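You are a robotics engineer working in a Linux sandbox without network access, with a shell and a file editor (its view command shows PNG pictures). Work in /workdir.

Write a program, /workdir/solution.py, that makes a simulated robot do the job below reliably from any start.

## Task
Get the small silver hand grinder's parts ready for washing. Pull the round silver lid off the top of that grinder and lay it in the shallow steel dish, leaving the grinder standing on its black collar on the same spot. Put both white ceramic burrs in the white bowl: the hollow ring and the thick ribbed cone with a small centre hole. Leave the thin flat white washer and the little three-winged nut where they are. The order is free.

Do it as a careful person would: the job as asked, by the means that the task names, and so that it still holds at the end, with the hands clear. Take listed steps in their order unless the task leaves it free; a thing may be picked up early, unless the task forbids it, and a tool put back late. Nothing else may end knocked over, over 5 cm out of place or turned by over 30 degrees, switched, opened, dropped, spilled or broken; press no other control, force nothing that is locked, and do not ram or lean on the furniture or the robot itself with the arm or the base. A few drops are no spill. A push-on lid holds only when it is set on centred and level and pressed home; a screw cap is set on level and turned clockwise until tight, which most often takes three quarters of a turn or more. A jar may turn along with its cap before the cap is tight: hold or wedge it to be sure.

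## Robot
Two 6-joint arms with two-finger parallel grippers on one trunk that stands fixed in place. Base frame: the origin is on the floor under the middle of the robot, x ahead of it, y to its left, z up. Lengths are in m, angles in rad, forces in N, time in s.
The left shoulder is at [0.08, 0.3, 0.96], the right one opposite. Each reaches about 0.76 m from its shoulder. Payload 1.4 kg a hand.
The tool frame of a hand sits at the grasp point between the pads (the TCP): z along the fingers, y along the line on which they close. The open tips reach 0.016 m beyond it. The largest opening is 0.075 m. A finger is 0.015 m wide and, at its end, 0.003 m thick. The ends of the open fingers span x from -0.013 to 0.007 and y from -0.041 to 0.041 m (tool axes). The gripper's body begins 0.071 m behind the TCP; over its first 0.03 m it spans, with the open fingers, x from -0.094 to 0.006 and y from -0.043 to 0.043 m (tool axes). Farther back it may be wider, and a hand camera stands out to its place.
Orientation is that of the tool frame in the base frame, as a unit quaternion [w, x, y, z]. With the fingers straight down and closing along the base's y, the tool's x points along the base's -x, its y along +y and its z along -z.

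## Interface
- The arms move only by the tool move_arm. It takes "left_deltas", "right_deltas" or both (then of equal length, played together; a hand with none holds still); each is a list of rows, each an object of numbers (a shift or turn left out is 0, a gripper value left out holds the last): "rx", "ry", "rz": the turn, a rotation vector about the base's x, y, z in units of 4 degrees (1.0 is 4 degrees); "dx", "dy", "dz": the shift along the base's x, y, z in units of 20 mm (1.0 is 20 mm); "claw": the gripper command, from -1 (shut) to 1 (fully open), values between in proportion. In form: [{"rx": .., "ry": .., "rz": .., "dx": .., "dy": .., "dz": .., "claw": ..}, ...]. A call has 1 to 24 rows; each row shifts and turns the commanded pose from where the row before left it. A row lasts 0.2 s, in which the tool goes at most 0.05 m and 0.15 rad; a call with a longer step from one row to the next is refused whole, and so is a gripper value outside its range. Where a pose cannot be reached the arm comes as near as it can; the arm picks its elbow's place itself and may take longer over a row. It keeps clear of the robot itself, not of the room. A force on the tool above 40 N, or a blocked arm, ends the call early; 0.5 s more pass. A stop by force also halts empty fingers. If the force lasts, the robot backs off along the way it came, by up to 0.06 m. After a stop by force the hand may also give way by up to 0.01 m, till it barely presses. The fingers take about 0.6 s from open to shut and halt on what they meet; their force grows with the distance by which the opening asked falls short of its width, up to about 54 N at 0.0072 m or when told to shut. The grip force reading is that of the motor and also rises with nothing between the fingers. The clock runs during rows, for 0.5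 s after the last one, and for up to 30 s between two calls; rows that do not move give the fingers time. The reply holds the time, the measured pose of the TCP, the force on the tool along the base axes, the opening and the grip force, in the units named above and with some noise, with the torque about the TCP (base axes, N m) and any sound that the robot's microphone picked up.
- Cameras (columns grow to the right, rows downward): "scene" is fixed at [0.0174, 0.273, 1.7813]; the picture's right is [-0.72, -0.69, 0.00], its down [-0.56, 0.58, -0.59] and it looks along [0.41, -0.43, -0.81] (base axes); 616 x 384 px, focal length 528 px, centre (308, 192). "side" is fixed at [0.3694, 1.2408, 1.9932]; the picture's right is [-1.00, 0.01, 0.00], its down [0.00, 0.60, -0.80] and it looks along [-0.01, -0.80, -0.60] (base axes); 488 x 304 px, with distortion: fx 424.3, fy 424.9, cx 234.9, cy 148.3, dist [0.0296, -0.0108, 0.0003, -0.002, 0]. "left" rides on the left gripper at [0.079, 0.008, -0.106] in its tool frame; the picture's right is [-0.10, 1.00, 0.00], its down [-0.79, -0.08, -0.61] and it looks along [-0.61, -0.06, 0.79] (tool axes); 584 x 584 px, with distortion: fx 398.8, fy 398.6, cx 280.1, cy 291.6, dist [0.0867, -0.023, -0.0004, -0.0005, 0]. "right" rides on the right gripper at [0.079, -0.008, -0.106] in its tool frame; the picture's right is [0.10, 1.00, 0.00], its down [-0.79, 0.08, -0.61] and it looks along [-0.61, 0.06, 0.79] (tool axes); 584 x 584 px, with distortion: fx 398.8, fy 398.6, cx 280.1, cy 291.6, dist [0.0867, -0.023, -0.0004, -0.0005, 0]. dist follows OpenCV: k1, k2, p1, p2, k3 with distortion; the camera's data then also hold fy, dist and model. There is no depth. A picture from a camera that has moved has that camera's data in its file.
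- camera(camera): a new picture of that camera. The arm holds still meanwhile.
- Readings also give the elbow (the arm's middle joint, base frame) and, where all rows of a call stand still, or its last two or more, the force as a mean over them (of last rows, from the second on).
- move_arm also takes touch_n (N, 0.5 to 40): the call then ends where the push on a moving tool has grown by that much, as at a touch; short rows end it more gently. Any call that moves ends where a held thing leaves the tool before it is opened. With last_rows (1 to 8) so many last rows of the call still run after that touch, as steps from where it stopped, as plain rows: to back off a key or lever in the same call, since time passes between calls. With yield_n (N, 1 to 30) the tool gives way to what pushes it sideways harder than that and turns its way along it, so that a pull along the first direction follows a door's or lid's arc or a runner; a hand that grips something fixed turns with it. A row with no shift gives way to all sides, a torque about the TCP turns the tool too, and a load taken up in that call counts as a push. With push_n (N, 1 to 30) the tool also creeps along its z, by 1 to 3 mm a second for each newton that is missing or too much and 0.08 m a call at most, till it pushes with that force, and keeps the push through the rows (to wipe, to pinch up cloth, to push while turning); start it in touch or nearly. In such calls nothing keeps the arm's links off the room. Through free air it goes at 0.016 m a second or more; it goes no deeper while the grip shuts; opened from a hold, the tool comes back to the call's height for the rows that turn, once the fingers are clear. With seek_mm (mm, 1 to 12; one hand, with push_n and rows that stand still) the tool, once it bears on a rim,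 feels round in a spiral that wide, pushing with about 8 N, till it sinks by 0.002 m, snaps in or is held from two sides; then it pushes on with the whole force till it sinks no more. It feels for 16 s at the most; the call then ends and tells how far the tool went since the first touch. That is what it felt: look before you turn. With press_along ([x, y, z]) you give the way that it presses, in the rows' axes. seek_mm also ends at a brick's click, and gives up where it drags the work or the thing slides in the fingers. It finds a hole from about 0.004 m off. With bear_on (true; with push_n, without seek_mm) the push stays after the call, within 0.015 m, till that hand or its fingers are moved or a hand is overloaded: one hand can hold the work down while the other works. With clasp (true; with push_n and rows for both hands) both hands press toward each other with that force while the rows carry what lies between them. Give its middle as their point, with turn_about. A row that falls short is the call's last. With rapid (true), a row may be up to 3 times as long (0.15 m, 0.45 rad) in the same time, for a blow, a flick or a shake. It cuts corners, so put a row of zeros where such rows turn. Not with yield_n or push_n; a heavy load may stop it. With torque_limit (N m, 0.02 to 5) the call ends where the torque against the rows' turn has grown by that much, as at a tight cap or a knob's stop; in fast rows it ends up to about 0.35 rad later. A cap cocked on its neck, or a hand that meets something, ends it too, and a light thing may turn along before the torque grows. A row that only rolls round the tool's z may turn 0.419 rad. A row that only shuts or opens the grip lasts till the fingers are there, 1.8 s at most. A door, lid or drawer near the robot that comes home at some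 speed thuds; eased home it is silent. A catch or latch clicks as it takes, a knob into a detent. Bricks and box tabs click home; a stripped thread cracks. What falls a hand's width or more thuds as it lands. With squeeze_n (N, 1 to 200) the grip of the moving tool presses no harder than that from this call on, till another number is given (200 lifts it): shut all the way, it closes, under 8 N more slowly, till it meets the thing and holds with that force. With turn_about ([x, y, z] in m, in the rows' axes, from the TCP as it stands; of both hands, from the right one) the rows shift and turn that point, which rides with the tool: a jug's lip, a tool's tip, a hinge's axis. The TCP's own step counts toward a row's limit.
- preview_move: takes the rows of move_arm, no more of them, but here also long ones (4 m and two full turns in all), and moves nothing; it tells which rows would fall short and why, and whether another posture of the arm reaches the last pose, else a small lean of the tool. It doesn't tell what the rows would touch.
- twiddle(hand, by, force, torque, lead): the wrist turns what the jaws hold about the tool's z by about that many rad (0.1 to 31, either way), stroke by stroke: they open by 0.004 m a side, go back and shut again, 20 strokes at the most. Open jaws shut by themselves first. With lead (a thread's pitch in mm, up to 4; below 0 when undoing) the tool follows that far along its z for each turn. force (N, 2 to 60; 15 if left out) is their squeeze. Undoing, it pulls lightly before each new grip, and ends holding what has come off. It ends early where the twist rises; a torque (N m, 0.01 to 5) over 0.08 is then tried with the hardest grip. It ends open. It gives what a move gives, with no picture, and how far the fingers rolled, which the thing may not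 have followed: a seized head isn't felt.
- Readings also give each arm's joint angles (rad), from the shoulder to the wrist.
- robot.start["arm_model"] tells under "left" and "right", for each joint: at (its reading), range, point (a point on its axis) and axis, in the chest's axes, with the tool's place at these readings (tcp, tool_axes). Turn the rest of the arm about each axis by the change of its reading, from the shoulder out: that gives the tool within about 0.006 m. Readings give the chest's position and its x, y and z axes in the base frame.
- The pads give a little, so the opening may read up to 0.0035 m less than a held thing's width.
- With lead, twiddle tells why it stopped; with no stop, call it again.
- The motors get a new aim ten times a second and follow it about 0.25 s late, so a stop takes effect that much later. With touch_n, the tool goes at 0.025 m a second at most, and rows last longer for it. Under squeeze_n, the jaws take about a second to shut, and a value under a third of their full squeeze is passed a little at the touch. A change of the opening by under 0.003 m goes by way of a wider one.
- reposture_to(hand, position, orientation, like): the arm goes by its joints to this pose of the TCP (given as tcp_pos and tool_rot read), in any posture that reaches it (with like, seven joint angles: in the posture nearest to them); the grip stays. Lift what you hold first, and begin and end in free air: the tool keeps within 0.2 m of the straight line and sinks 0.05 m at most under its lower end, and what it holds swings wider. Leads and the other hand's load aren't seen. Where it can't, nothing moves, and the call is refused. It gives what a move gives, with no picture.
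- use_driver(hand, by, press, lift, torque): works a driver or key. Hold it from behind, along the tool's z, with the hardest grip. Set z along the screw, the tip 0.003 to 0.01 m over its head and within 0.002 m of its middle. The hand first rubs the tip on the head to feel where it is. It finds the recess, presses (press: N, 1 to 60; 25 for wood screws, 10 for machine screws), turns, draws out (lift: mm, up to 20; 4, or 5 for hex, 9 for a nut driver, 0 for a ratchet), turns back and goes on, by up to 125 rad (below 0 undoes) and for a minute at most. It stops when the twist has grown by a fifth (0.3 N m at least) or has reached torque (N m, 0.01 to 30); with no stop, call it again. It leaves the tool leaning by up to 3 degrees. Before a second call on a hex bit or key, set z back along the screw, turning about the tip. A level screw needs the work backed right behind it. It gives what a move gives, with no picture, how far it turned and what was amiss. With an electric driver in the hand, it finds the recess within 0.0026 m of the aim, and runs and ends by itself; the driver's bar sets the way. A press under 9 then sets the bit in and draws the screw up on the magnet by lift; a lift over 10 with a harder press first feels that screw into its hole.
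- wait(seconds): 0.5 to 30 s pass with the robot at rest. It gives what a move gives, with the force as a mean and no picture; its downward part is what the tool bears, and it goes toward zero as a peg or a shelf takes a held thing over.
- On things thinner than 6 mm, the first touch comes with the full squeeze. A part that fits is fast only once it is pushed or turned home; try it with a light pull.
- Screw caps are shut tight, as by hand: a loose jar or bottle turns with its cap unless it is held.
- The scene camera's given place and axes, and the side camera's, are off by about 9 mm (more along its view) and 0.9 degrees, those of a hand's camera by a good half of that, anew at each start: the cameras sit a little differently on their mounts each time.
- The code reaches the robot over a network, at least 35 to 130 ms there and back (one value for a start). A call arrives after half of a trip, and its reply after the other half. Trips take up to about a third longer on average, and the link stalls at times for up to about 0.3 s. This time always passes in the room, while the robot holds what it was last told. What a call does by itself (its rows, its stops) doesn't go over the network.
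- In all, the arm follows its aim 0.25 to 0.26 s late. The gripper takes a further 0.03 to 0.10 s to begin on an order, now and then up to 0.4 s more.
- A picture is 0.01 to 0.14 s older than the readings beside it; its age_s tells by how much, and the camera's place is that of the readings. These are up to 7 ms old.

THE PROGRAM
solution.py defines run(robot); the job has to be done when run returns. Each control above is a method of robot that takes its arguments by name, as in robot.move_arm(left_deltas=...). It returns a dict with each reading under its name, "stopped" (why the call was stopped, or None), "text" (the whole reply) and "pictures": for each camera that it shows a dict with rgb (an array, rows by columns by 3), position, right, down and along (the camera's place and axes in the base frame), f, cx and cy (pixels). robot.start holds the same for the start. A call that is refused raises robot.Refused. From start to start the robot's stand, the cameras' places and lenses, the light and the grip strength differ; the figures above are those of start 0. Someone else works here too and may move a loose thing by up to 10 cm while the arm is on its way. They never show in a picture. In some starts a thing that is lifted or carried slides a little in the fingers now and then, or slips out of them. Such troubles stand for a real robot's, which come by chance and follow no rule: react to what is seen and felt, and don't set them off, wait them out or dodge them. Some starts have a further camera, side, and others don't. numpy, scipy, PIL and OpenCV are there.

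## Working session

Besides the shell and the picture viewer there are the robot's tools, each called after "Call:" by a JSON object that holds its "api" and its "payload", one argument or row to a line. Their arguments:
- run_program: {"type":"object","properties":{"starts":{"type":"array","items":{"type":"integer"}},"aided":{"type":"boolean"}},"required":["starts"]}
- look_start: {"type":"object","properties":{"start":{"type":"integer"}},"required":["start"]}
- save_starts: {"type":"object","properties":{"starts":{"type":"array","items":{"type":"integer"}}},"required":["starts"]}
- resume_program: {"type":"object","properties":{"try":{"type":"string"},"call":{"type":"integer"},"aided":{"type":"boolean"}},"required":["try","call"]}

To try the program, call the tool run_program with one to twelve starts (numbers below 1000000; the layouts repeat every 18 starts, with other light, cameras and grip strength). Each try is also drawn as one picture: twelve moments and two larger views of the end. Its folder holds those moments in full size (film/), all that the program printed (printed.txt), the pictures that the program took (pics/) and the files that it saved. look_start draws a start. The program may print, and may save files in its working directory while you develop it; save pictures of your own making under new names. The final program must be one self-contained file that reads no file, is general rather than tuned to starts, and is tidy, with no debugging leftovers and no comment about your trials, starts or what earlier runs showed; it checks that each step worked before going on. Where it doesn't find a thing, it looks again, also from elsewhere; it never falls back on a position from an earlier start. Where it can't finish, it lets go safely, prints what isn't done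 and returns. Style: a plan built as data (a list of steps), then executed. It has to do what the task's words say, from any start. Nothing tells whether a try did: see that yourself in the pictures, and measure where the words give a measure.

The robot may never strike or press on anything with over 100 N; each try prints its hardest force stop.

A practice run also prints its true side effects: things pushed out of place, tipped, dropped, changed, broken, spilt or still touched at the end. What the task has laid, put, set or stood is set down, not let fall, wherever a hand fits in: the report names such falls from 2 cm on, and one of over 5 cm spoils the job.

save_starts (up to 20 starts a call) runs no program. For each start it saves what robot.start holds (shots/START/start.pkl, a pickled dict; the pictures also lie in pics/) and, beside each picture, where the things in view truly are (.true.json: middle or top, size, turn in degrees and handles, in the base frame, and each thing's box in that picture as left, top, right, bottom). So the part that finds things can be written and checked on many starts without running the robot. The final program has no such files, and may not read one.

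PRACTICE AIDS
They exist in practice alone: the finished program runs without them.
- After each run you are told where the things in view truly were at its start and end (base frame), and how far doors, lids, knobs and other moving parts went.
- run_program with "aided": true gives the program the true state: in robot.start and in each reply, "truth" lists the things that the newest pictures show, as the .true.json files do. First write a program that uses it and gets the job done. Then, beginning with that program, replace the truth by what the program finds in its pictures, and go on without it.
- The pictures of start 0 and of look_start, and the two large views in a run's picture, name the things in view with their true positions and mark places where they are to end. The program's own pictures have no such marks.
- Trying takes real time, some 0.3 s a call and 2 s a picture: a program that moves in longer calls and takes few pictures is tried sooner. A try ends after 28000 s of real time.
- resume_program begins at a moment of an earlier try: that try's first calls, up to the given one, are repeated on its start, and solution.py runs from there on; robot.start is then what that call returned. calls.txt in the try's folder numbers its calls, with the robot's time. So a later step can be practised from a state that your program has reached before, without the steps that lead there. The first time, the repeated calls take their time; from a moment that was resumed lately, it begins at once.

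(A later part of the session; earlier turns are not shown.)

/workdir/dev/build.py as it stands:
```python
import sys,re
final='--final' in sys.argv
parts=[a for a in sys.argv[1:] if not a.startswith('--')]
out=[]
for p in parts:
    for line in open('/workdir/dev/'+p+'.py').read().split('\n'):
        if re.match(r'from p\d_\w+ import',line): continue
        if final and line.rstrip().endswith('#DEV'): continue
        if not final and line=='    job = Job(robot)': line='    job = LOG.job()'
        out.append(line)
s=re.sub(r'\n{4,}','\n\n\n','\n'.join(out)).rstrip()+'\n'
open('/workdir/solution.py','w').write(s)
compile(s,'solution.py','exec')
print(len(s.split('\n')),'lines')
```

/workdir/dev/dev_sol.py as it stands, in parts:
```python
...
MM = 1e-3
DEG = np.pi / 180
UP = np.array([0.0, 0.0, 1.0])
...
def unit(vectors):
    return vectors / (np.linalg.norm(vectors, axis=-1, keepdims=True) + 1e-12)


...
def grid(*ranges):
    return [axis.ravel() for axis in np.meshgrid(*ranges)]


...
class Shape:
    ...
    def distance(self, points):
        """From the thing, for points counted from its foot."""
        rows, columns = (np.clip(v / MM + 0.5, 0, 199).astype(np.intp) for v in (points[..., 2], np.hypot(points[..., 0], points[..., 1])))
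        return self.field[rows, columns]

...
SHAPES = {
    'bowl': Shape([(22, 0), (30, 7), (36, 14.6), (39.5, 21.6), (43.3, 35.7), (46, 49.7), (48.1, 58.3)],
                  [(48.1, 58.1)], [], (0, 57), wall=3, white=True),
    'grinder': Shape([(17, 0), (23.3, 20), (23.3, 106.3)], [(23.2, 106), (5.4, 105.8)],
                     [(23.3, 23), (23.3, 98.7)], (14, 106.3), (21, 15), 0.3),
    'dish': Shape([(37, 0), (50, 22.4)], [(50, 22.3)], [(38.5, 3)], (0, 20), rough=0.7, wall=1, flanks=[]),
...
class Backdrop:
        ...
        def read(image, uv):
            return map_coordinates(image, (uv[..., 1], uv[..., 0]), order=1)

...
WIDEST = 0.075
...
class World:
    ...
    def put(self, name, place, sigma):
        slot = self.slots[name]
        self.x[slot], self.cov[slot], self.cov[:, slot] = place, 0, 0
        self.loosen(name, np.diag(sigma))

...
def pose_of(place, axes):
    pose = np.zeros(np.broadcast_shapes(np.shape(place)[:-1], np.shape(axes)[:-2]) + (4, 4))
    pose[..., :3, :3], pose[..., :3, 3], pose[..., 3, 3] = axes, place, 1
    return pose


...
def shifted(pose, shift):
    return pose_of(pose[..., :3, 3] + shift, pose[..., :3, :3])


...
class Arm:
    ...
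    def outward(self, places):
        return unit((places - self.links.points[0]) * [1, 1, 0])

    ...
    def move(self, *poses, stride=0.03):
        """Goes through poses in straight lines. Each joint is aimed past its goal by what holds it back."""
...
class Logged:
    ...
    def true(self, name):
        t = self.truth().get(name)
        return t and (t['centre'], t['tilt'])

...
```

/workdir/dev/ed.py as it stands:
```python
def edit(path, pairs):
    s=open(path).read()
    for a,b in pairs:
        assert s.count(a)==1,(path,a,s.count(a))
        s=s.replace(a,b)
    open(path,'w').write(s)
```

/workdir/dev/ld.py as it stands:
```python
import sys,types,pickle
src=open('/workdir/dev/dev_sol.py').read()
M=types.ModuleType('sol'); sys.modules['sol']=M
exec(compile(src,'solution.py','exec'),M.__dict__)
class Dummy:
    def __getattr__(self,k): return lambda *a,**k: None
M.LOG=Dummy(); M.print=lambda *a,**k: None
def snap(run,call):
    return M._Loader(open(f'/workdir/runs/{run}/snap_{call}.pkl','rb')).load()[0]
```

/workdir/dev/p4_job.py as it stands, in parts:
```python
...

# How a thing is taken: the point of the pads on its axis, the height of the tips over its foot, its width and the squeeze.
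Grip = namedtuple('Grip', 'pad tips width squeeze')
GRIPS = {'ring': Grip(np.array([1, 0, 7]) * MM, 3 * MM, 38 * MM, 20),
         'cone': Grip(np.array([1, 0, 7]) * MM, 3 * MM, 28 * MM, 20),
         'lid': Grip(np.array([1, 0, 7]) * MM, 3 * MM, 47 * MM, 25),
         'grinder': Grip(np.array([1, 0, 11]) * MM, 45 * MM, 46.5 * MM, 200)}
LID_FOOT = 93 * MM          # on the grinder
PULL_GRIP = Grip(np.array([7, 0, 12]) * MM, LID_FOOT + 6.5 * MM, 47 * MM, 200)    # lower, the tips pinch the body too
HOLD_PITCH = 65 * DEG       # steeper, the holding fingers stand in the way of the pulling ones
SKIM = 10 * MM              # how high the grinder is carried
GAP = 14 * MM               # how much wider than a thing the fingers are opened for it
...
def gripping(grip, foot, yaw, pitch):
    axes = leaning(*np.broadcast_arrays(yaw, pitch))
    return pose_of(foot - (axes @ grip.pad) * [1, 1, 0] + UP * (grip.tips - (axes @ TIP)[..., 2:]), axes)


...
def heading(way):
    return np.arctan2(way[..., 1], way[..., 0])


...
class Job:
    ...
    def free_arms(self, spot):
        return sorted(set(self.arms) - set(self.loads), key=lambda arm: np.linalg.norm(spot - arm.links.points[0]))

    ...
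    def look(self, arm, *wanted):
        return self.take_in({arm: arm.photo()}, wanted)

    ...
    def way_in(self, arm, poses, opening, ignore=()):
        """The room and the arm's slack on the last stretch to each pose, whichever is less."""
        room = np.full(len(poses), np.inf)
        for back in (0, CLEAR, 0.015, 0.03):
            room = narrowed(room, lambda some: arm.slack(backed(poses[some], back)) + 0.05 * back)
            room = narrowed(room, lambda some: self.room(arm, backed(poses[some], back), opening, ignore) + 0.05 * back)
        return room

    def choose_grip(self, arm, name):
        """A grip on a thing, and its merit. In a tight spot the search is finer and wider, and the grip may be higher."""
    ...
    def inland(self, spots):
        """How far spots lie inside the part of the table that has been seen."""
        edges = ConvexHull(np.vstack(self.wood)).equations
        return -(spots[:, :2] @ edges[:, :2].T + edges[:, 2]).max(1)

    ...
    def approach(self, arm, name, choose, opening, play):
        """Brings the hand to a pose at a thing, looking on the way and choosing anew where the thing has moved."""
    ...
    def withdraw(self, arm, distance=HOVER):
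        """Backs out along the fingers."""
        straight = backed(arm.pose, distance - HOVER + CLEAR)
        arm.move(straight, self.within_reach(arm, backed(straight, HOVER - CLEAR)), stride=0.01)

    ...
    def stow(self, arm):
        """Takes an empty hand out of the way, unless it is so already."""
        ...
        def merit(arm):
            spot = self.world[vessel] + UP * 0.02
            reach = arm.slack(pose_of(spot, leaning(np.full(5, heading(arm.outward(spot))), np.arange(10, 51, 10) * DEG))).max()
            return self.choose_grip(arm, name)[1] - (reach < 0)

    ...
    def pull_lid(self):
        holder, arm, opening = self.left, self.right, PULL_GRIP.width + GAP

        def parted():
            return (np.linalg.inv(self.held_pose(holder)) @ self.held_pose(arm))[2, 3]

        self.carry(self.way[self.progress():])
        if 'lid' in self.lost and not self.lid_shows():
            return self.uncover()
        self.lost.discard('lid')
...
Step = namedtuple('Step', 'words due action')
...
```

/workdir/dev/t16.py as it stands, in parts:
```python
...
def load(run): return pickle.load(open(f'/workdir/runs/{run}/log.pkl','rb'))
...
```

```bash
cd /workdir/dev; cp p4_job.py old53_p4.py; cp p3_arm.py old53_p3.py; grep -n "#DEV" p3_arm.py p4_job.py | cut -c1-220; grep -n "choose_grip\|GRIPS = \|^GAP\|self.higher = 0" p3_arm.py p4_job.py; cat ed.py; cat t71.py; python3 -c "
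import pickle,numpy as np
for n in ('ring','cone'):
    print(n,[(d,tuple(np.round(p[:2]*1e3).astype(int).tolist())) for d,p in pickle.load(open(f'bad_{n}.pkl','rb'))])
"
```

```text
p3_arm.py:1:from p2_world import *  #DEV
p3_arm.py:111:        self.reply = reply  #DEV
p3_arm.py:112:        self.force = np.array(reply[self.name + '_wrist_force'])  #DEV
p3_arm.py:148:        if 'reach' in reply['text']: print('  REACH', [l for l in reply['text'].split('\n') if 'reach' in l])  #DEV
p3_arm.py:168:        self.last = difference(poses[-1], self.pose) * np.repeat([1e3, 1 / DEG], 3)  #DEV
p3_arm.py:169:        LOG.moved(self)  #DEV
p4_job.py:1:from p3_arm import *  #DEV
p4_job.py:161:        LOG.looked(self, list(pictures)[-1], None, seen)  #DEV
p4_job.py:176:            print('   slid', name, round(fit.score(), 2), round(rise * 1e3, 1))  #DEV
p4_job.py:209:        print('   contains', name)  #DEV
p4_job.py:219:        print('   lid edge', np.round(clear, 2))  #DEV
p4_job.py:233:        print('   neck', [round(fit.score(), 2) for fit in fits])  #DEV
p4_job.py:249:        print('   fit %.2f' % fit.score(), len(fits))  #DEV
p4_job.py:259:        now = self.held_pose(self.left)  #DEV
p4_job.py:260:        print('   held in hand', fmt(difference(self.first_hold, self.loads[self.left][1])), 'foot', np.round((now[:3, 3] - self.home.pose[:3, 3]) * 1e3, 1), 'tilt', np.round(now[:2, 2] / DEG, 2), LOG.true(
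p4_job.py:273:        print('   backdrop', fmt(arm.error - home.error), 'lead', fmt(arm.lead - home.lead))  #DEV
p4_job.py:385:        print('  pull plan', round(costs[best]), np.round(spots[way[-1]], 3), 'yaws', round(yaws[way[0]] / DEG), round(yaws[way[-1]] / DEG), np.array(self.pull) / DEG, 'reach', round(reach[best], 3), 'slack
p4_job.py:422:        print('   travel', arm.name, round(lack, 3), rise, round(least, 3))  #DEV
p4_job.py:446:                print('  BLOCKED')  #DEV
p4_job.py:451:        print('  settle', _, np.round(difference(arm.pose, goal)[:3] @ turn(UP * heading(goal[:3, 2])) * -1e3, 1))  #DEV
p4_job.py:461:            print('  goal', name, np.round(goal[:3, 3], 3), 'yaw', round(heading(goal[:3, 2]) / DEG), 'pitch', round(np.arccos(-goal[2, 2]) / DEG))  #DEV
p4_job.py:493:        print('   pull room', round(self.room(arm, (seat @ grip)[None], opening, ['grinder'])[0] * 1e3, 1))  #DEV
p4_job.py:501:            print('   lid miss', np.round(difference(there, arm.pose)[:3] @ turn(UP * heading(there[:3, 2])) * 1e3, 1), 'tilt', np.round(seat[:2, 2] / DEG, 1), 'error', fmt(arm.error))  #DEV
p4_job.py:518:        print('  grasp', name, arm.opening)  #DEV
p4_job.py:646:        self.first_hold = pose  #DEV
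p4_job.py:649:        print('  home error', fmt(error - arm.error), 'lead', fmt(arm.lead))  #DEV
p4_job.py:668:            print('  pull', round((parted() - seated) * 1e3, 1), fmt(difference(level[holder], holder.pose)), fmt(difference(level[arm], arm.pose)), arm.force, holder.force, arm.opening, 'pop' in arm.reply[
p4_job.py:714:            print('  level', _, fmt(-miss))  #DEV
p4_job.py:720:        p0 = arm.pose  #DEV
p4_job.py:723:        print('  RELEASED', tries, fmt(miss), 'jump', fmt(difference(p0, arm.pose)))  #DEV
p4_job.py:737:        LOG.lean(self)  #DEV
p4_job.py:746:        print('  LEAN', round(aside / DEG, 1), round(ahead / DEG, 1), pose is not None, LOG.true('grinder'))  #DEV
p4_job.py:772:def fmt(d): return np.round(d * np.repeat([1e3, 1 / DEG], 3), 1)  #DEV
p4_job.py:801:        if LOG.skips(step.words): continue  #DEV
p4_job.py:803:            if step.due(job): LOG.step(job, step.words)  #DEV
p4_job.py:29:GRIPS = {'ring': Grip(np.array([1, 0, 7]) * MM, 3 * MM, 38 * MM, 20),
p4_job.py:37:GAP = 14 * MM               # how much wider than a thing the fingers are opened for it
p4_job.py:104:        self.higher = 0.0       # how much higher the lid is taken since it has held fast
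p4_job.py:322:    def choose_grip(self, arm, name):
p4_job.py:554:            return self.choose_grip(arm, name)[1] - (reach < 0)
p4_job.py:558:        self.approach(arm, name, lambda: self.choose_grip(arm, name)[0], grip.width + GAP, np.array([2, 2.5, 1.5]) * MM)
def edit(path, pairs):
    s=open(path).read()
    for a,b in pairs:
        assert s.count(a)==1,(path,a,s.count(a))
        s=s.replace(a,b)
    open(path,'w').write(s)
from ld import *
import numpy as np, time, pickle
job=snap('042_start62',76); W=job.world; MM,DEG=M.MM,M.DEG
name=sys.argv[1]; N=int(sys.argv[2])
base={'grinder':(0.63,-0.07),'cone':(0.64,0.05),'ring':(0.60,0.13),'bowl':(0.53,0.03),'dish':(0.56,-0.19),'cup':(0.515,-0.296),'washer':(0.775,0.008)}
for a in job.arms: a.error=np.zeros(6)
job.inside={'ring':'bowl'} if name=='cone' else {}
rng=np.random.default_rng(0); bad=[]
for dx in (0,-0.05,-0.1):
    for k,v in base.items(): W.x[W.slots[k]]=(v[0]+dx,v[1],0.9)
    p0=W[name].copy(); n=0; f=[]
    while n<(N if dx>-0.07 else N//2):
        a,r=rng.uniform(0,2*np.pi),rng.uniform(.05,.1); p=p0+[r*np.cos(a),r*np.sin(a),0]
        if min(np.linalg.norm(p-W[k])-M.SHAPES[k].radius-M.SHAPES[name].radius for k in base if k!=name and k not in job.inside)<0.001: continue
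        n+=1; W.x[W.slots[name]]=p
        if all(job.choose_grip(arm,name)[0] is None for arm in job.arms):
            ok=False
            if name=='ring':
                job.inside={'cone':'bowl'}; ok=any(job.choose_grip(arm,name)[0] is not None for arm in job.arms); job.inside={}
            if not ok: f.append(p); bad.append((dx,p))
    print(name,dx,len(f),'of',n,' '.join('(%.0f,%.0f)'%(q[0]*1e3,q[1]*1e3) for q in f),flush=True)
pickle.dump(bad,open(f'bad_{name}.pkl','wb'))
ring [(0, (593, 72)), (0, (604, 55)), (0, (604, 54)), (0, (587, 73)), (-0.05, (540, 67))]
cone [(0, (599, 2)), (0, (677, -38)), (0, (633, -8)), (0, (690, -8)), (0, (601, -22)), (0, (588, 4)), (0, (739, 48)), (0, (607, -26)), (0, (614, -14)), (0, (702, 23)), (0, (719, 96)), (0, (574, -20)), (0, (709, 27)), (0, (644, -25)), (0, (728, 7)), (0, (733, 59)), (0, (737, 38)), (0, (710, -8)), (0, (671, -41)), (0, (724, 72)), (0, (601, 16)), (0, (630, 0)), (0, (644, -26)), (0, (716, 33)), (0, (687, 10)), (0, (669, -23)), (0, (674, -24)), (0, (706, 33)), (0, (728, 74)), (0, (708, 54)), (-0.05, (562, -3)), (-0.05, (560, -8)), (-0.05, (633, -39))]
```

```bash
cd /workdir/dev; python3 -c "
import cv2,glob,json,numpy as np
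fs=sorted(glob.glob('/workdir/runs/053_start201/pics/*_left.png'))
print(fs[:8], len(fs))
print(sorted(glob.glob('/workdir/runs/053_start201/pics/*.json'))[:30])
"; sed -n 1,40p /workdir/runs/053_start201/calls.txt | cut -c1-100; ls z_ring.png
```

```text
['/workdir/runs/053_start201/pics/000_left.png', '/workdir/runs/053_start201/pics/003_left.png', '/workdir/runs/053_start201/pics/005_left.png', '/workdir/runs/053_start201/pics/015_left.png', '/workdir/runs/053_start201/pics/020_left.png', '/workdir/runs/053_start201/pics/023_left.png', '/workdir/runs/053_start201/pics/032_left.png', '/workdir/runs/053_start201/pics/036_left.png'] 27
['/workdir/runs/053_start201/pics/000_left.json', '/workdir/runs/053_start201/pics/000_right.json', '/workdir/runs/053_start201/pics/000_scene.json', '/workdir/runs/053_start201/pics/000_side.json', '/workdir/runs/053_start201/pics/003_left.json', '/workdir/runs/053_start201/pics/005_left.json', '/workdir/runs/053_start201/pics/010_right.json', '/workdir/runs/053_start201/pics/013_right.json', '/workdir/runs/053_start201/pics/015_left.json', '/workdir/runs/053_start201/pics/016_right.json', '/workdir/runs/053_start201/pics/020_left.json', '/workdir/runs/053_start201/pics/023_left.json', '/workdir/runs/053_start201/pics/032_left.json', '/workdir/runs/053_start201/pics/036_left.json', '/workdir/runs/053_start201/pics/042_left.json', '/workdir/runs/053_start201/pics/046_left.json', '/workdir/runs/053_start201/pics/050_left.json', '/workdir/runs/053_start201/pics/065_left.json', '/workdir/runs/053_start201/pics/067_left.json', '/workdir/runs/053_start201/pics/073_left.json', '/workdir/runs/053_start201/pics/077_left.json', '/workdir/runs/053_start201/pics/083_left.json', '/workdir/runs/053_start201/pics/090_left.json', '/workdir/runs/053_start201/pics/094_left.json',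 '/workdir/runs/053_start201/pics/097_left.json', '/workdir/runs/053_start201/pics/100_right.json', '/workdir/runs/053_start201/pics/103_right.json', '/workdir/runs/053_start201/pics/108_right.json', '/workdir/runs/053_start201/pics/130_right.json', '/workdir/runs/053_start201/pics/132_right.json']
1 2.0 s move_arm
2 3.0 s move_arm
3 3.1 s camera
4 4.2 s move_arm
5 4.3 s camera
6 6.9 s move_arm
7 9.9 s move_arm
8 10.9 s move_arm
9 11.1 s camera
10 12.2 s move_arm
11 12.2 s camera
12 14.9 s move_arm
13 15.0 s camera
14 15.2 s camera
15 45.3 s move_arm
16 46.3 s move_arm
17 46.3 s camera
18 51.7 s move_arm
19 51.8 s camera
20 55.8 s move_arm
21 57.1 s wait
22 59.1 s move_arm
23 60.3 s move_arm
24 62.5 s move_arm
25 66.1 s move_arm
26 66.2 s camera
27 71.9 s move_arm
28 72.9 s move_arm
29 73.0 s camera
30 77.5 s move_arm
31 78.5 s move_arm
32 80.9 s move_arm
33 81.9 s move_arm
34 82.0 s camera
35 89.3 s move_arm
36 90.9 s move_arm
37 91.0 s camera
38 96.0 s move_arm
39 97.0 s move_arm
40 97.0 s camera
z_ring.png
```

```bash
cd /workdir/dev; python3 -c "
import cv2,numpy as np
ims=[cv2.imread(f'/workdir/runs/053_start201/pics/{n}_left.png') for n in ('020','023')]
cv2.imwrite('z.png',np.hstack([cv2.resize(i[100:400,140:440],(500,500),interpolation=cv2.INTER_CUBIC) for i in ims]))
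"; sed -n 318,335p p4_job.py; sed -n 452,482p p4_job.py; sed -n 546,566p p4_job.py
```

```text
            room = narrowed(room, lambda some: arm.slack(backed(poses[some], back)) + 0.05 * back)
            room = narrowed(room, lambda some: self.room(arm, backed(poses[some], back), opening, ignore) + 0.05 * back)
        return room

    def choose_grip(self, arm, name):
        """A grip on a thing, and its merit. In a tight spot the search is finer and wider, and the grip may be higher."""
        grip, foot = GRIPS[name], self.world[name]
        for widest, step, rises in ((84, 3, [0]), (120, 2, [0, 4 * MM])):
            swing, pitch, rise = grid(np.arange(-widest, widest + 1, 2 * step) * DEG, np.arange(10, 58, step) * DEG, rises)
            poses = gripping(grip, foot + np.outer(rise, UP), heading(arm.outward(foot)) + swing, pitch)
            costs = 0.004 * np.abs(swing) + 0.012 * np.abs(pitch - 22 * DEG) + 0.4 * rise
            pose, merit = cheapest(poses, costs, lambda poses: self.way_in(arm, poses, grip.width + GAP, [name]), 0.02)
            if merit > 2 * MM:
                break
        return pose, merit

    def choose_release(self, arm, floor):
        """A pose from which the load is let go, as level and as close over a spot as the hand can bring it."""
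        return misfit(arm.pose, goal, play) < 2

    def approach(self, arm, name, choose, opening, play):
        """Brings the hand to a pose at a thing, looking on the way and choosing anew where the thing has moved."""
        goal = None
        for _ in range(5):
            goal, spot = choose() if goal is None else goal, self.world[name].copy()
            if goal is None:
                raise NoWay(f'the {arm.name} hand cannot get at the {name}')
            print('  goal', name, np.round(goal[:3, 3], 3), 'yaw', round(heading(goal[:3, 2]) / DEG), 'pitch', round(np.arccos(-goal[2, 2]) / DEG))  #DEV
            self.travel(arm, self.lookout(arm, goal))
            if opening and abs(arm.opening - opening) > 3 * MM:
                arm.claw(opening)
            seen = self.look(arm, name)
            if name not in seen:
                self.travel(arm, self.rest(arm))
                if not self.seek(name):
                    raise Trouble(f'the {name} is not to be seen')
                goal = None
                continue
            first, goal, spot = goal, choose(), self.world[name].copy()
            if goal is None or np.linalg.norm(difference(first, goal) * np.repeat([1, 0.1], 3)) > 0.025:
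                continue
            for back in (NEAR, 0):
                there = backed(shifted(goal, self.world[name] - spot), back)
                self.close_in(arm, there, back)
                if not self.settle(arm, there, np.maximum(play, 0.15 * back), 0.017 if arm in self.loads and not back else 0.03):
                    break
                if not back:
                    return
                seen = self.look(arm, name)
            self.settle(arm, poses[-1], np.array([5, 5, 3]) * MM)
            self.watch_grinder(arm.photo())

    def pick(self, name, vessel):
        """Takes up a thing with the hand that gets at it best and also reaches its vessel."""
        def merit(arm):
            spot = self.world[vessel] + UP * 0.02
            reach = arm.slack(pose_of(spot, leaning(np.full(5, heading(arm.outward(spot))), np.arange(10, 51, 10) * DEG))).max()
            return self.choose_grip(arm, name)[1] - (reach < 0)

        arm, grip = max(self.free_arms(self.world[name]), key=merit), GRIPS[name]
        self.stow(self.arms[arm is self.left])
        self.approach(arm, name, lambda: self.choose_grip(arm, name)[0], grip.width + GAP, np.array([2, 2.5, 1.5]) * MM)
        self.grasp(arm, name, grip, np.linalg.inv(arm.pose) @ pose_of(self.world[name], np.eye(3)))
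        arm.move(shifted(arm.pose, UP * 0.012), stride=0.008)
        self.withdraw(arm, HOVER - 0.01)
        return arm

    def set_down(self, arm):
        """Puts a load that cannot go where it belongs on the nearest free spot of the table."""
        spots = self.held_pose(arm)[:3, 3] * [1, 1, 0] + np.stack(grid(*[np.arange(-0.2, 0.21, 0.04)] * 2, TABLE), 1)
```

View /workdir/dev/z.png

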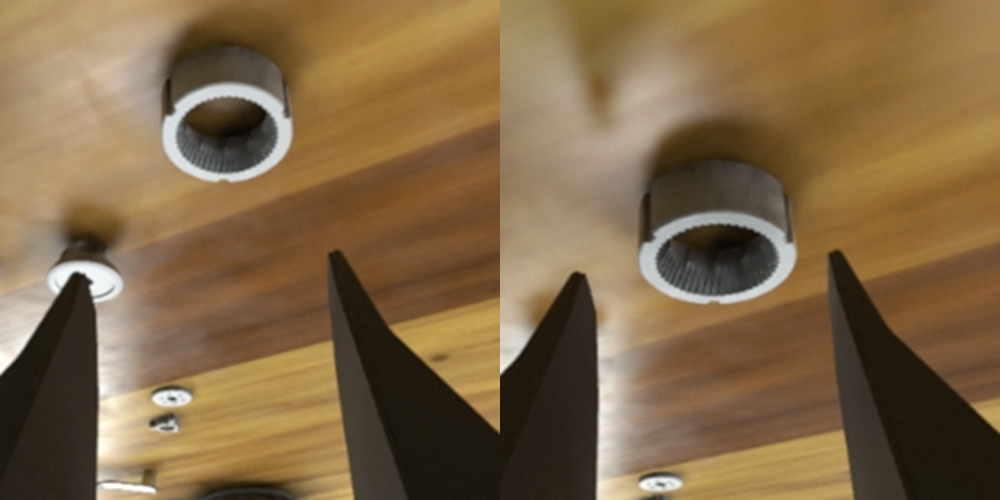

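```bash
cd /workdir/dev; grep -n "GAP\|Grip(" p4_job.py | cut -c1-170; cat > e90.py <<'EOF'
from ed import edit
edit('p4_job.py',[
("""# How a thing is taken: the point of the pads on its axis, the height of the tips over its foot, its width and the squeeze.
Grip = namedtuple('Grip', 'pad tips width squeeze')
GRIPS = {'ring': Grip(np.array([1, 0, 7]) * MM, 3 * MM, 38 * MM, 20),
         'cone': Grip(np.array([1, 0, 7]) * MM, 3 * MM, 28 * MM, 20),
         'lid': Grip(np.array([1, 0, 7]) * MM, 3 * MM, 47 * MM, 25),
         'grinder': Grip(np.array([1, 0, 11]) * MM, 45 * MM, 46.5 * MM, 200)}
""","""# How a thing is taken: the point of the pads on its axis, the height of the tips over its foot,
# its width, the fingers' opening on the way to it and their squeeze.
Grip = namedtuple('Grip', 'pad tips width opening squeeze')
GRIPS = {'ring': Grip(np.array([1, 0, 7]) * MM, 3 * MM, 38 * MM, 52 * MM, 20),
         'cone': Grip(np.array([1, 0, 7]) * MM, 3 * MM, 28 * MM, 42 * MM, 20),
         'lid': Grip(np.array([1, 0, 7]) * MM, 3 * MM, 47 * MM, 61 * MM, 25),
         'grinder': Grip(np.array([1, 0, 11]) * MM, 45 * MM, 46.5 * MM, WIDEST, 200)}
HOOK = Grip(np.array([1, 0, 10]) * MM, 5 * MM, 0, MM, 0)     # shut fingers in the ring's hole
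"""),
("LID_FOOT + 6.5 * MM, 47 * MM, 200)","LID_FOOT + 6.5 * MM, 47 * MM, 61 * MM, 200)"),
("GAP = 14 * MM               # how much wider than a thing the fingers are opened for it\n",""),
("""    def choose_grip(self, arm, name):
""","""    def choose_grip(self, arm, name, grip):
"""),
("        grip, foot = GRIPS[name], self.world[name]\n        for widest","        foot = self.world[name]\n        for widest"),
("self.way_in(arm, poses, grip.width + GAP, [name]), 0.02)","self.way_in(arm, poses, grip.opening, [name]), 0.02)"),
("PULL_GRIP.width + GAP","PULL_GRIP.opening"),
("""    def choose_release(self, arm, floor):
""",'''    def choose_drag(self, arm):
        """A shift that takes the hooked ring along a free way to where there is room for a grip."""
        grip, foot = GRIPS['ring'], self.world['ring']
        shifts = np.stack(grid(*[np.arange(-5, 6) * 0.015] * 2, 0), 1)
        shifts = shifts[(self.inland(foot + shifts) > 0.05) | ~shifts.any(1)]
        self.loads[arm] = 'ring', np.linalg.inv(arm.pose) @ pose_of(foot, np.eye(3))
        least = min(self.way_in(arm, arm.pose[None], arm.opening)[0], 8 * MM) - MM
        for share in np.linspace(0.2, 1, 5):
            shifts = shifts[self.way_in(arm, shifted(arm.pose, share * shifts), arm.opening) > least]
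        del self.loads[arm]
        each, swing, pitch = grid(np.arange(len(shifts)), np.arange(-60, 61, 20) * DEG, np.arange(15, 46, 10) * DEG)
        poses = gripping(grip, foot + shifts[each], heading(arm.outward(foot)) + swing, pitch)
        rooms = np.minimum(self.way_in(arm, poses, grip.opening, ['ring']), 0.022)
        return shifts[each[np.argmax(rooms - 0.1 * np.linalg.norm(shifts[each], axis=1))]]

    def choose_release(self, arm, floor):
'''),
('''    def pick(self, name, vessel):
        """Takes up a thing with the hand that gets at it best and also reaches its vessel."""
''','''    def drag_ring(self):
        """Draws the ring out of a tight spot by its hole, if a hand gets in there."""
        merits = {arm: self.choose_grip(arm, 'ring', HOOK)[1] for arm in self.free_arms(self.world['ring'])}
        arm = max(merits, key=merits.get)
        if np.isfinite(merits[arm]):
            self.stow(self.arms[arm is self.left])
            self.approach(arm, 'ring', lambda: self.choose_grip(arm, 'ring', HOOK)[0], HOOK.opening, np.array([2, 2.5, 1.5]) * MM)
            shift = self.choose_drag(arm)
            print('  DRAG', arm.name, np.round(shift * 1e3), LOG.true('ring'), LOG.true('bowl'))  #DEV
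            goal = shifted(arm.pose, shift)
            self.world.put('ring', self.world['ring'] + shift, (0.006, 0.006, MM))
            arm.move(shifted(goal, 7 * MM * unit(shift)), goal, stride=0.004)
            self.withdraw(arm)
            self.look(arm, 'ring')
            print('  DRAGGED', LOG.true('ring'), LOG.true('bowl'))  #DEV

    def pick(self, name, vessel):
        """Takes up a thing with the hand that gets at it best and also reaches its vessel."""
'''),
("""            return self.choose_grip(arm, name)[1] - (reach < 0)

        arm, grip = max(self.free_arms(self.world[name]), key=merit), GRIPS[name]
        self.stow(self.arms[arm is self.left])
        self.approach(arm, name, lambda: self.choose_grip(arm, name)[0], grip.width + GAP, np.array([2, 2.5, 1.5]) * MM)
""","""            return self.choose_grip(arm, name, grip)[1] - (reach < 0)

        def choose():
            pose, worth = self.choose_grip(arm, name, grip)
            return None if worth < least else pose

        grip, least = GRIPS[name], 0 if name == 'ring' else -np.inf
        merits = {arm: merit(arm) for arm in self.free_arms(self.world[name])}
        print('  merits', name, np.round(np.array(list(merits.values())) * 1e3, 1))  #DEV
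        if max(merits.values()) < least + 2 * MM:
            self.drag_ring()
            merits, least = {arm: merit(arm) for arm in merits}, -np.inf
        arm = max(merits, key=merits.get)
        self.stow(self.arms[arm is self.left])
        self.approach(arm, name, choose, grip.opening, np.array([2, 2.5, 1.5]) * MM)
"""),
])
EOF
python3 e90.py && python3 build.py p1_vision p2_world p3_arm p4_job logger && cp ../solution.py dev_sol.py && cp final_053.py ../solution.py
cat > t90.py <<'EOF'
from ld import *
import numpy as np, time, pickle
job=snap('042_start62',76); W=job.world; MM,DEG=M.MM,M.DEG
base={'grinder':(0.63,-0.07),'cone':(0.64,0.05),'ring':(0.60,0.13),'bowl':(0.53,0.03),'dish':(0.56,-0.19),'cup':(0.515,-0.296),'washer':(0.775,0.008)}
for a in job.arms: a.error=np.zeros(6)
job.inside={}; name='ring'; G=M.GRIPS['ring']
rng=np.random.default_rng(int(sys.argv[1])); N=int(sys.argv[2])
def best(g):
    r={a:job.choose_grip(a,name,g) for a in job.arms}; a=max(r,key=lambda a:r[a][1]); return (a,*r[a])
for dx in (0,-0.05,-0.1):
    for k,v in base.items(): W.x[W.slots[k]]=(v[0]+dx,v[1],0.9)
    p0=W[name].copy(); n=0; ms=[]
    print('layout',dx,'unmoved merit %.1f'%(best(G)[2]*1e3))
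    while n<(N if dx>-0.07 else N//2):
        a,r=rng.uniform(0,2*np.pi),rng.uniform(.05,.1); p=p0+[r*np.cos(a),r*np.sin(a),0]
        if min(np.linalg.norm(p-W[k])-M.SHAPES[k].radius-M.SHAPES[name].radius for k in base if k!=name)<0.001: continue
        n+=1; W.x[W.slots[name]]=p
        arm,g,m=best(G); ms.append(m)
        if m<2*MM:
            t=time.process_time()
            arm,h,mh=best(M.HOOK); row='  (%.0f,%.0f) m %.1f hook %.1f'%(*p[:2]*1e3,m*1e3,mh*1e3)
            if h is not None:
                keep=arm.read,arm.opening; arm.read,arm.opening=h,MM
                room=job.way_in(arm,h[None],MM,['ring'])[0]
                s=job.choose_drag(arm); arm.read,arm.opening=keep
                W.x[W.slots[name]]=p+s
                row+=' %s yaw %.0f pitch %.0f room %.0f shift (%.0f,%.0f) after %.1f t%.0f'%(arm.name[0],M.heading(h[:3,2])/DEG,np.arccos(-h[2,2])/DEG,room*1e3,*s[:2]*1e3,best(G)[2]*1e3,time.process_time()-t)
            print(row,flush=True)
    print(' quantiles',np.round(np.quantile(np.maximum(ms,-0.01),[.05,.1,.2,.3,.5])*1e3,1))
EOF
nproc; timeout 500 python3 t90.py 0 50
```

```text
29:GRIPS = {'ring': Grip(np.array([1, 0, 7]) * MM, 3 * MM, 38 * MM, 20),
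30:         'cone': Grip(np.array([1, 0, 7]) * MM, 3 * MM, 28 * MM, 20),
31:         'lid': Grip(np.array([1, 0, 7]) * MM, 3 * MM, 47 * MM, 25),
32:         'grinder': Grip(np.array([1, 0, 11]) * MM, 45 * MM, 46.5 * MM, 200)}
34:PULL_GRIP = Grip(np.array([7, 0, 12]) * MM, LID_FOOT + 6.5 * MM, 47 * MM, 200)    # lower, the tips pinch the body too
37:GAP = 14 * MM               # how much wider than a thing the fingers are opened for it
329:            pose, merit = cheapest(poses, costs, lambda poses: self.way_in(arm, poses, grip.width + GAP, [name]), 0.02)
558:        self.approach(arm, name, lambda: self.choose_grip(arm, name)[0], grip.width + GAP, np.array([2, 2.5, 1.5]) * MM)
653:        holder, arm, opening = self.left, self.right, PULL_GRIP.width + GAP
1773 lines
2
layout 0 unmoved merit 18.1
  (593,72) m -inf hook 7.6 l yaw -71 pitch 46 room 16 shift (15,45) after 16.2 t3
  (604,55) m -inf hook 5.2 l yaw -66 pitch 46 room 13 shift (0,60) after 16.2 t2
  (670,72) m -2.8 hook 7.3 l yaw -26 pitch 49 room 13 shift (-60,45) after 16.6 t2
  (590,80) m -7.5 hook 10.7 l yaw -59 pitch 40 room 17 shift (0,45) after 17.3 t4
  (604,54) m -inf hook 5.0 l yaw -66 pitch 46 room 13 shift (0,60) after 15.8 t3
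  (647,90) m -0.7 hook 14.8 l yaw -32 pitch 43 room 21 shift (-15,15) after 13.9 t3
 quantiles [-8.9 -0.9  6.3  8.9 15.3]
layout -0.05 unmoved merit 20.0
  (537,73) m -8.5 hook 4.7 l yaw -49 pitch 22 room 6 shift (15,45) after 18.7 t5
 quantiles [ 9.  12.  15.3 16.9 17.8]
layout -0.1 unmoved merit 20.0
  (490,67) m 1.6 hook 3.9 l yaw -64 pitch 22 room 6 shift (30,30) after 17.9 t6
 quantiles [ 6.1  9.4 11.5 15.4 18.1]
```

```bash
cd /workdir/dev; cp dev_sol.py ../solution.py
```

```text
(no output)
```

Call:
{"api": "run_program", "payload": {
  "starts": [211,62],
  "aided": true
}}

```text
start 211: the program ran to its end; ended at 338 s after 214 calls; force stops 0; side effects: none; picture: runs/054_start211/film.png
truly, at the start (base frame, m): small coffee grinder middle [0.63, -0.07, 0.961], turned 90.0 degrees; small grinder cone burr middle [0.64, 0.05, 0.908], turned 90.0 degrees; white cupping bowl middle [0.53, 0.03, 0.929], turned 90.0 degrees; small grinder ring burr middle [0.6, 0.13, 0.907], turned 90.0 degrees; small grinder catch cup middle [0.515, -0.296, 0.926], turned 90.0 degrees; steel parts dish middle [0.56, -0.19, 0.912], turned 90.0 degrees; dark roast jar middle [0.5, -0.64, 0.947], turned 90.0 degrees; coffee press middle [0.54, 0.63, 0.986], turned 110.0 degrees; dark roast jar lid middle [0.5, -0.64, 0.996], turned 90.0 degrees; small grinder lid middle [0.63, -0.07, 1.0], turned 90.0 degrees; plunger middle [0.549, 0.605, 1.023], turned 110.0 degrees
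truly, at the end (base frame, m): small coffee grinder middle [0.629, -0.067, 0.961], turned 90.0 degrees; small grinder cone burr middle [0.535, 0.027, 0.915], turned 120.0 degrees; white cupping bowl middle [0.53, 0.03, 0.929], turned 89.0 degrees; small grinder ring burr middle [0.534, 0.027, 0.914], turned 77.0 degrees; small grinder catch cup middle [0.515, -0.296, 0.926], turned 90.0 degrees; small grinder lid middle [0.563, -0.189, 0.913], turned -56.0 degrees; steel parts dish middle [0.56, -0.19, 0.912], turned 90.0 degrees; plunger middle [0.549, 0.605, 1.023], turned 110.0 degrees; dark roast jar lid middle [0.5, -0.64, 0.996], turned 90.0 degrees
truly, parts that move: small grinder crank knob turns from 0 (shut) to 360 (open) degrees: -0 at the start, -0 to -0 on the way, -0 at the end; small grinder shaft turns from 0 (shut) to 360 (open) degrees: -0 at the start, -0.2 to -0 on the way, -0.1 at the end; tall grinder crank knob turns from 0 (shut) to 360 (open) degrees: 0 at the start, 0 to 0 on the way, 0 at the end

start 62: the program ran to its end; ended at 294 s after 170 calls; force stops 0; side effects: none; picture: runs/054_start62/film.png
truly, at the start (base frame, m): small coffee grinder middle [0.58, -0.07, 0.961], turned 90.0 degrees; small grinder cone burr middle [0.59, 0.05, 0.908], turned 90.0 degrees; white cupping bowl middle [0.48, 0.03, 0.929], turned 90.0 degrees; small grinder ring burr middle [0.55, 0.13, 0.907], turned 90.0 degrees; small grinder catch cup middle [0.465, -0.296, 0.926], turned 90.0 degrees; steel parts dish middle [0.51, -0.19, 0.912], turned 90.0 degrees; small grinder lid middle [0.58, -0.07, 1.0], turned 90.0 degrees; coffee press middle [0.49, 0.63, 0.986], turned 110.0 degrees; dark roast jar lid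 middle [0.45, -0.64, 0.996], turned 90.0 degrees; plunger middle [0.499, 0.605, 1.023], turned 110.0 degrees
truly, at the end (base frame, m): small coffee grinder middle [0.58, -0.069, 0.961], turned 90.0 degrees; small grinder cone burr middle [0.48, 0.029, 0.915], turned 123.0 degrees; white cupping bowl middle [0.48, 0.03, 0.929], turned 90.0 degrees; small grinder ring burr middle [0.48, 0.03, 0.914], turned 77.0 degrees; small grinder catch cup middle [0.465, -0.296, 0.926], turned 90.0 degrees; small grinder lid middle [0.51, -0.19, 0.913], turned -56.0 degrees; steel parts dish middle [0.51, -0.19, 0.912], turned 90.0 degrees; plunger middle [0.499, 0.605, 1.023], turned 110.0 degrees; dark roast jar lid middle [0.45, -0.64, 0.996], turned 90.0 degrees; coffee press middle [0.49, 0.63, 0.986], turned 110.0 degrees
truly, parts that move: small grinder crank knob turns from 0 (shut) to 360 (open) degrees: -0 at the start, -0 to -0 on the way, -0 at the end; small grinder shaft turns from 0 (shut) to 360 (open) degrees: -0 at the start, -0.1 to -0 on the way, -0.1 at the end; tall grinder crank knob turns from 0 (shut) to 360 (open) degrees: 0 at the start, 0 to 0 on the way, 0 at the end
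```

```bash
cd /workdir; cp dev/final_053.py solution.py; for s in 211 62; do echo == $s; awk '/STEP put the cone/{exit} /STEP put the ring/{p=1} p' runs/054_start$s/trace.txt | grep -v "travel\| move " | cut -c1-150; done; grep -c . runs/054_start211/trace.txt; grep "Trouble\|STEP" runs/054_start211/trace.txt
```

```text
== 211
 14 STEP put the ring burr in the bowl T16
 14   merits ring [18.7 -inf]
 14   goal ring [0.596 0.13  0.92 ] yaw -18 pitch 28
 17 look l -2.4 2.4 -8.5 3.4 3.2 -0.7 | cone 0.85/1 (-2 -2) ring 0.83/1 (-2 -1) bowl 0.46/2 (-2 -2) t26
 18   settle 0 [-1.   0.8 -1.6]
 19 look l -2.9 1.1 -9.2 3.4 2.8 -0.3 | ring 0.84/1 (-3 -1) t28
 30   settle 9 [-0.6  0.7 -0.3]
 31   grasp ring 0.0372
 33   goal bowl [0.529 0.028 0.941] yaw -30 pitch 26
 35    slid ring 0.65 3.1
 35 look l -0.7 4.1 -9.9 4.0 2.1 -0.6 | cone 0.90/1 (-3 -1) dish 0.82/1 (-2 -1) bowl 0.66/2 (-3 -1) grin 0.57/2 (-2 -1) t30
 36   settle 0 [-0.7  0.2  2.6]
 37    slid ring 0.72 0.2
 37 look l -0.6 3.2 -9.9 4.2 2.0 -0.5 | dish 0.79/2 (-2 -1) bowl 0.73/0 (-3 -2) cone 0.63/2 (-3 -1) grin 0.46/1 (-2 -1) t33
 39   settle 1 [ 2.1 -0.6  1.6]
 43 look l 0.3 3.4 -11.1 4.3 2.2 -0.4 | dish 0.77/2 (-2 -1) grin 0.72/1 (-2 -1) cone 0.70/2 (-2 -1) bowl 0.58/1 (-3 -1) t34
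 43    contains ring
 43    mark 0.37
== 62
 14 STEP put the ring burr in the bowl T16
 14   merits ring [19.4 -2.3]
 14   goal ring [0.548 0.133 0.921] yaw -19 pitch 25
 17 look l 0.0 -3.0 3.3 -0.2 -2.6 -0.2 | cone 0.88/0 (0 2) ring 0.86/0 (0 1) grin 0.80/0 (0 2) wash 0.76/1 (1 4) bowl 0.41/2 (-0 1) t24
 18   settle 0 [ 2.7 -0.1 -2.6]
 19 look l -0.1 -2.3 2.7 -0.3 -2.4 -0.3 | ring 0.84/0 (-0 1) wash 0.76/2 (-1 4) bowl 0.34/2 (-0 1) t26
 21   settle 0 [ 0.1  0.4 -0.3]
 22   grasp ring 0.0371
 24   goal bowl [0.478 0.032 0.94 ] yaw -33 pitch 22
 26    slid ring 0.52 2.2
 26 look l 0.7 -6.5 1.7 -0.9 -2.4 -0.7 | cone 0.86/1 (-0 1) wash 0.81/1 (-0 1) dish 0.77/1 (-0 1) bowl 0.71/2 (-0 1) grin 0.62/1 (-1 1) t29
 28   settle 1 [-0.9  0.3  3.3]
 29    slid ring 0.69 1.1
 29 look l -1.4 -7.5 0.9 -0.9 -2.4 -0.8 | dish 0.69/2 (0 2) cone 0.67/3 (0 2) bowl 0.60/0 (-0 1) wash 0.34/0 (-0 3) t32
 30   settle 0 [ 0.8 -0.9 -1.9]
 34 look l -0.2 -5.8 3.2 -0.7 -2.4 -0.6 | cone 0.83/2 (-0 1) grin 0.76/0 (-1 2) wash 0.74/1 (0 2) dish 0.74/1 (-0 2) bowl 0.71/0 (-0 1) t34
 34    contains ring
 34    mark 0.36
224
  0 STEP find the things T0
 14 STEP put the ring burr in the bowl T16
 43 STEP put the cone burr in the bowl T86
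 67 STEP hold the grinder T128
 77 STEP pull the lid off T156
129 Trouble: the right hand does not come to rest at the lid.
134 STEP pull the lid off T228
164 STEP lay the lid in the dish T265
173 STEP bring the grinder back T282
194 STEP stand the grinder on its spot T312
```

```bash
cd /workdir; awk '/STEP lay/{exit} /STEP pull/{p=1} p' runs/054_start211/trace.txt | grep -v "travel\| move \| fit \|held in" | cut -c1-170; grep "pull plan" runs/054_start211/trace.txt | cut -c1-200; sed -n 1,12p dev/exp_many.py; grep -l "not come to rest at the lid" runs/0[3-5]*/trace.txt runs/0[45]*/printed.txt
```

```text
 77 STEP pull the lid off T156
 81   settle 3 [ 1.1 -0.9  0.3]
 85   settle 2 [-0.6 -0.  -1.5]
 87   settle 0 [-1.8 -0.6  1.7]
 90   settle 1 [ 0.5 -0.5  2.3]
 94   settle 2 [0.4 0.4 2.5]
 96   settle 0 [-0.1 -0.9 -2.9]
 97    pull room 4.6
100    neck [np.float64(0.8)]
101    lid miss [-23.2   3.5  21.1] tilt [ 0.4 -0.4] error [ 0.4 12.7  1.9  0.4 -1.1  2.4]
102   settle 0 [ 1.2  0.9 -3.1]
103    neck [np.float64(0.84)]
104    lid miss [-22.2   1.2  11.2] tilt [0.2 0.2] error [-0.2 10.   2.   0.4 -1.2  2.3]
110   settle 4 [-0.1  0.7 -0.7]
111    neck [np.float64(0.8)]
112    lid miss [-0.5  2.5 -1.4] tilt [0.1 0.7] error [-2.2  9.9  1.4  0.4 -1.2  2.3]
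116   settle 3 [ 0.3 -0.4 -0.8]
117    neck [np.float64(0.77)]
118    lid miss [ 0.2 -0.4 -1.8] tilt [-0.1  0.3] error [-2.2  9.7  0.3  0.4 -1.3  2.3]
122   settle 3 [-0.1 -0.1 -0.7]
123    neck [np.float64(0.8)]
124    lid miss [ 0.4  0.3 -1.3] tilt [-0.1  0. ] error [-2.7 10.1 -0.4  0.5 -1.4  2.3]
129   settle 4 [ 0.4  1.  -0.4]
129 Trouble: the right hand does not come to rest at the lid.
134 look r 2.4 -2.3 -1.2 0.2 -2.1 2.7 | dish 0.92/0 (-1 0) cup 0.67/1 (-0 -0) bowl 0.36/2 (-3 -1) t61
134 STEP pull the lid off T228
135   settle 0 [ 0.7 -0.8  1.6]
136    pull room 4.9
139    neck [np.float64(0.79)]
140    lid miss [-24.8   1.8  23.6] tilt [-1.1 -0.3] error [-0.5 11.1  1.2  0.2 -2.2  2.8]
141   settle 0 [ 1.4  0.8 -1. ]
142    neck [np.float64(0.86)]
143    lid miss [-21.2   1.6  13.6] tilt [-1.1 -0.1] error [-1.5  9.2  1.7  0.1 -2.2  2.8]
145   settle 0 [-0.4  0.5 -0.2]
146    neck [np.float64(0.8)]
147    lid miss [-1.1  1.4  0.4] tilt [-1.1  0.3] error [-2.4  8.8  2.5  0.1 -2.3  2.8]
148   grasp lid 0.0454
150   pull 0.3 [-0.4 -0.5  0.2 -0.1  0.1 -0.3] [-0.2 -0.2  0.5 -0.2  0.2 -0.1] [-3.9 -0.7 -2.4] [-1.5  1.1 -2.4] 0.0454 False
152   pull 0.7 [-0.9 -1.2  1.7 -0.6  0.4 -0.3] [-0.4 -1.1  2.6 -0.7  0.6 -0.2] [-4.1 -0.6 -3.4] [-2.2  1.  -0.1] 0.0454 False
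154   pull 0.6 [-0.7 -2.1  4.1 -0.2  0.3 -0.1] [ 0.4 -1.5  4.8 -0.9  0.5 -0.2] [-5.  -0.6 -4.9] [ 1.4 -0.1 -1.1] 0.0454 False
156   pull 0.8 [ 0.1 -2.4  5.3 -0.6  0.  -0.2] [ 1.3 -3.1  6.3 -1.   0.4 -0.3] [-7.1  0.8 -6.5] [ 1.1 -1.7  0.5] 0.0454 False
158   pull 1.1 [ 0.4 -2.7  7.  -0.5 -0.1 -0. ] [ 2.1 -3.8  8.3 -1.2  0.3 -0.1] [-1.2  0.8 -4.4] [ 0.4 -0.3 -0.8] 0.0454 False
160   pull 21.4 [-0.6  0.1  1.1  1.2 -0.4 -0.3] [ 0.7  1.  22.2  1.7  0.1  0.7] [ 0.   0.5 -1.1] [-3.4  3.  -2.7] 0.0454 True
 67   pull plan 90 [ 0.457 -0.09   0.9  ] yaws -10 -85 [85. 55.] reach 0.024 slack [39. 50.] 39 room [22. 21.] 21 inland 0.042 23
 70   pull plan 88 [ 0.457 -0.091  0.9  ] yaws -10 -85 [85. 55.] reach 0.023 slack [42. 49.] 42 room [22. 22.] 21 inland 0.042 23
import numpy as np, time
SOFT=None
def run(robot):
    def tilt(r):
        t=[t for t in r.get('truth',[]) if t['name'].endswith('coffee grinder')]
        return (t[0]['tilt'],t[0]['centre']) if t else (-1,None)
    rng=np.random.default_rng(1); out=[]; t0=time.time()
    for k in range(200):
        robot.move_arm(left_deltas=[{'claw':-1.0}],squeeze_n=200)
        if SOFT: robot.move_arm(left_deltas=[{'claw':-1.0}],squeeze_n=SOFT)
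        a=tilt(robot.wait(seconds=rng.uniform(0.5,0.9)))
        b=tilt(robot.move_arm(left_deltas=[{'claw':1.0}]))
runs/054_start211/trace.txt
```

```bash
cd /workdir/dev; cat > exp_drag.py <<'EOF'


def _tight(job, rng):
    W = job.world
    p0 = W['ring'].copy()
    for _ in range(400):
        a, r = rng.uniform(-20, 70) * DEG, rng.uniform(0.062, 0.085)
        if rng.uniform() < 0.25:
            p = W['cone'] + rng.uniform(0.04, 0.05) * np.array([np.cos(a + 20 * DEG), np.sin(a + 20 * DEG), 0])
        else:
            p = W['bowl'] + r * np.array([np.cos(a), np.sin(a), 0])
        p[2] = p0[2]
        line = np.linspace(p0, p, 12)
        if min(SHAPES[k].distance(line + UP * 0.012 - W[k]).min() for k in ('bowl', 'cone', 'grinder')) < 0.024: continue
        W.x[W.slots['ring']] = p
        m = job.choose_grip(job.left, 'ring', GRIPS['ring'])[1]
        h = job.choose_grip(job.left, 'ring', HOOK)[0] if m < 0 else None
        W.x[W.slots['ring']] = p0
        if h is not None and job.way_in(job.left, shifted(h, line - p), MM, ['ring']).min() > 4 * MM:
            return p, h


def _push_in(job, rng):
    W, arm = job.world, job.left
    p, h = _tight(job, rng)
    job.approach(arm, 'ring', lambda: shifted(h, W['ring'] - p), MM, np.array([2, 2.5, 1.5]) * MM)
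    s = p - W['ring']
    arm.move(shifted(h, 6 * MM * unit(s)), h, stride=0.004)
    W.put('ring', p, (0.006, 0.006, MM))
    job.withdraw(arm)
    job.look(arm, 'ring')
    print('  PUSHED to', np.round(p, 3), LOG.true('ring'), LOG.true('bowl'))
    job.stow(arm)


def _trials(job):
    rng = np.random.default_rng(int(job.left.read.sum() * 1e6) % 100000)
    job.tried = True
    for k in range(2):
        _push_in(job, rng)
        job.drag_ring()
        job.stow(job.left)
    _push_in(job, rng)


PLAN = [PLAN[0], Step('trials', lambda job: not hasattr(job, 'tried'), _trials), PLAN[1]]
EOF
python3 build.py p1_vision p2_world p3_arm p4_job exp_drag logger
```

```text
1819 lines
```

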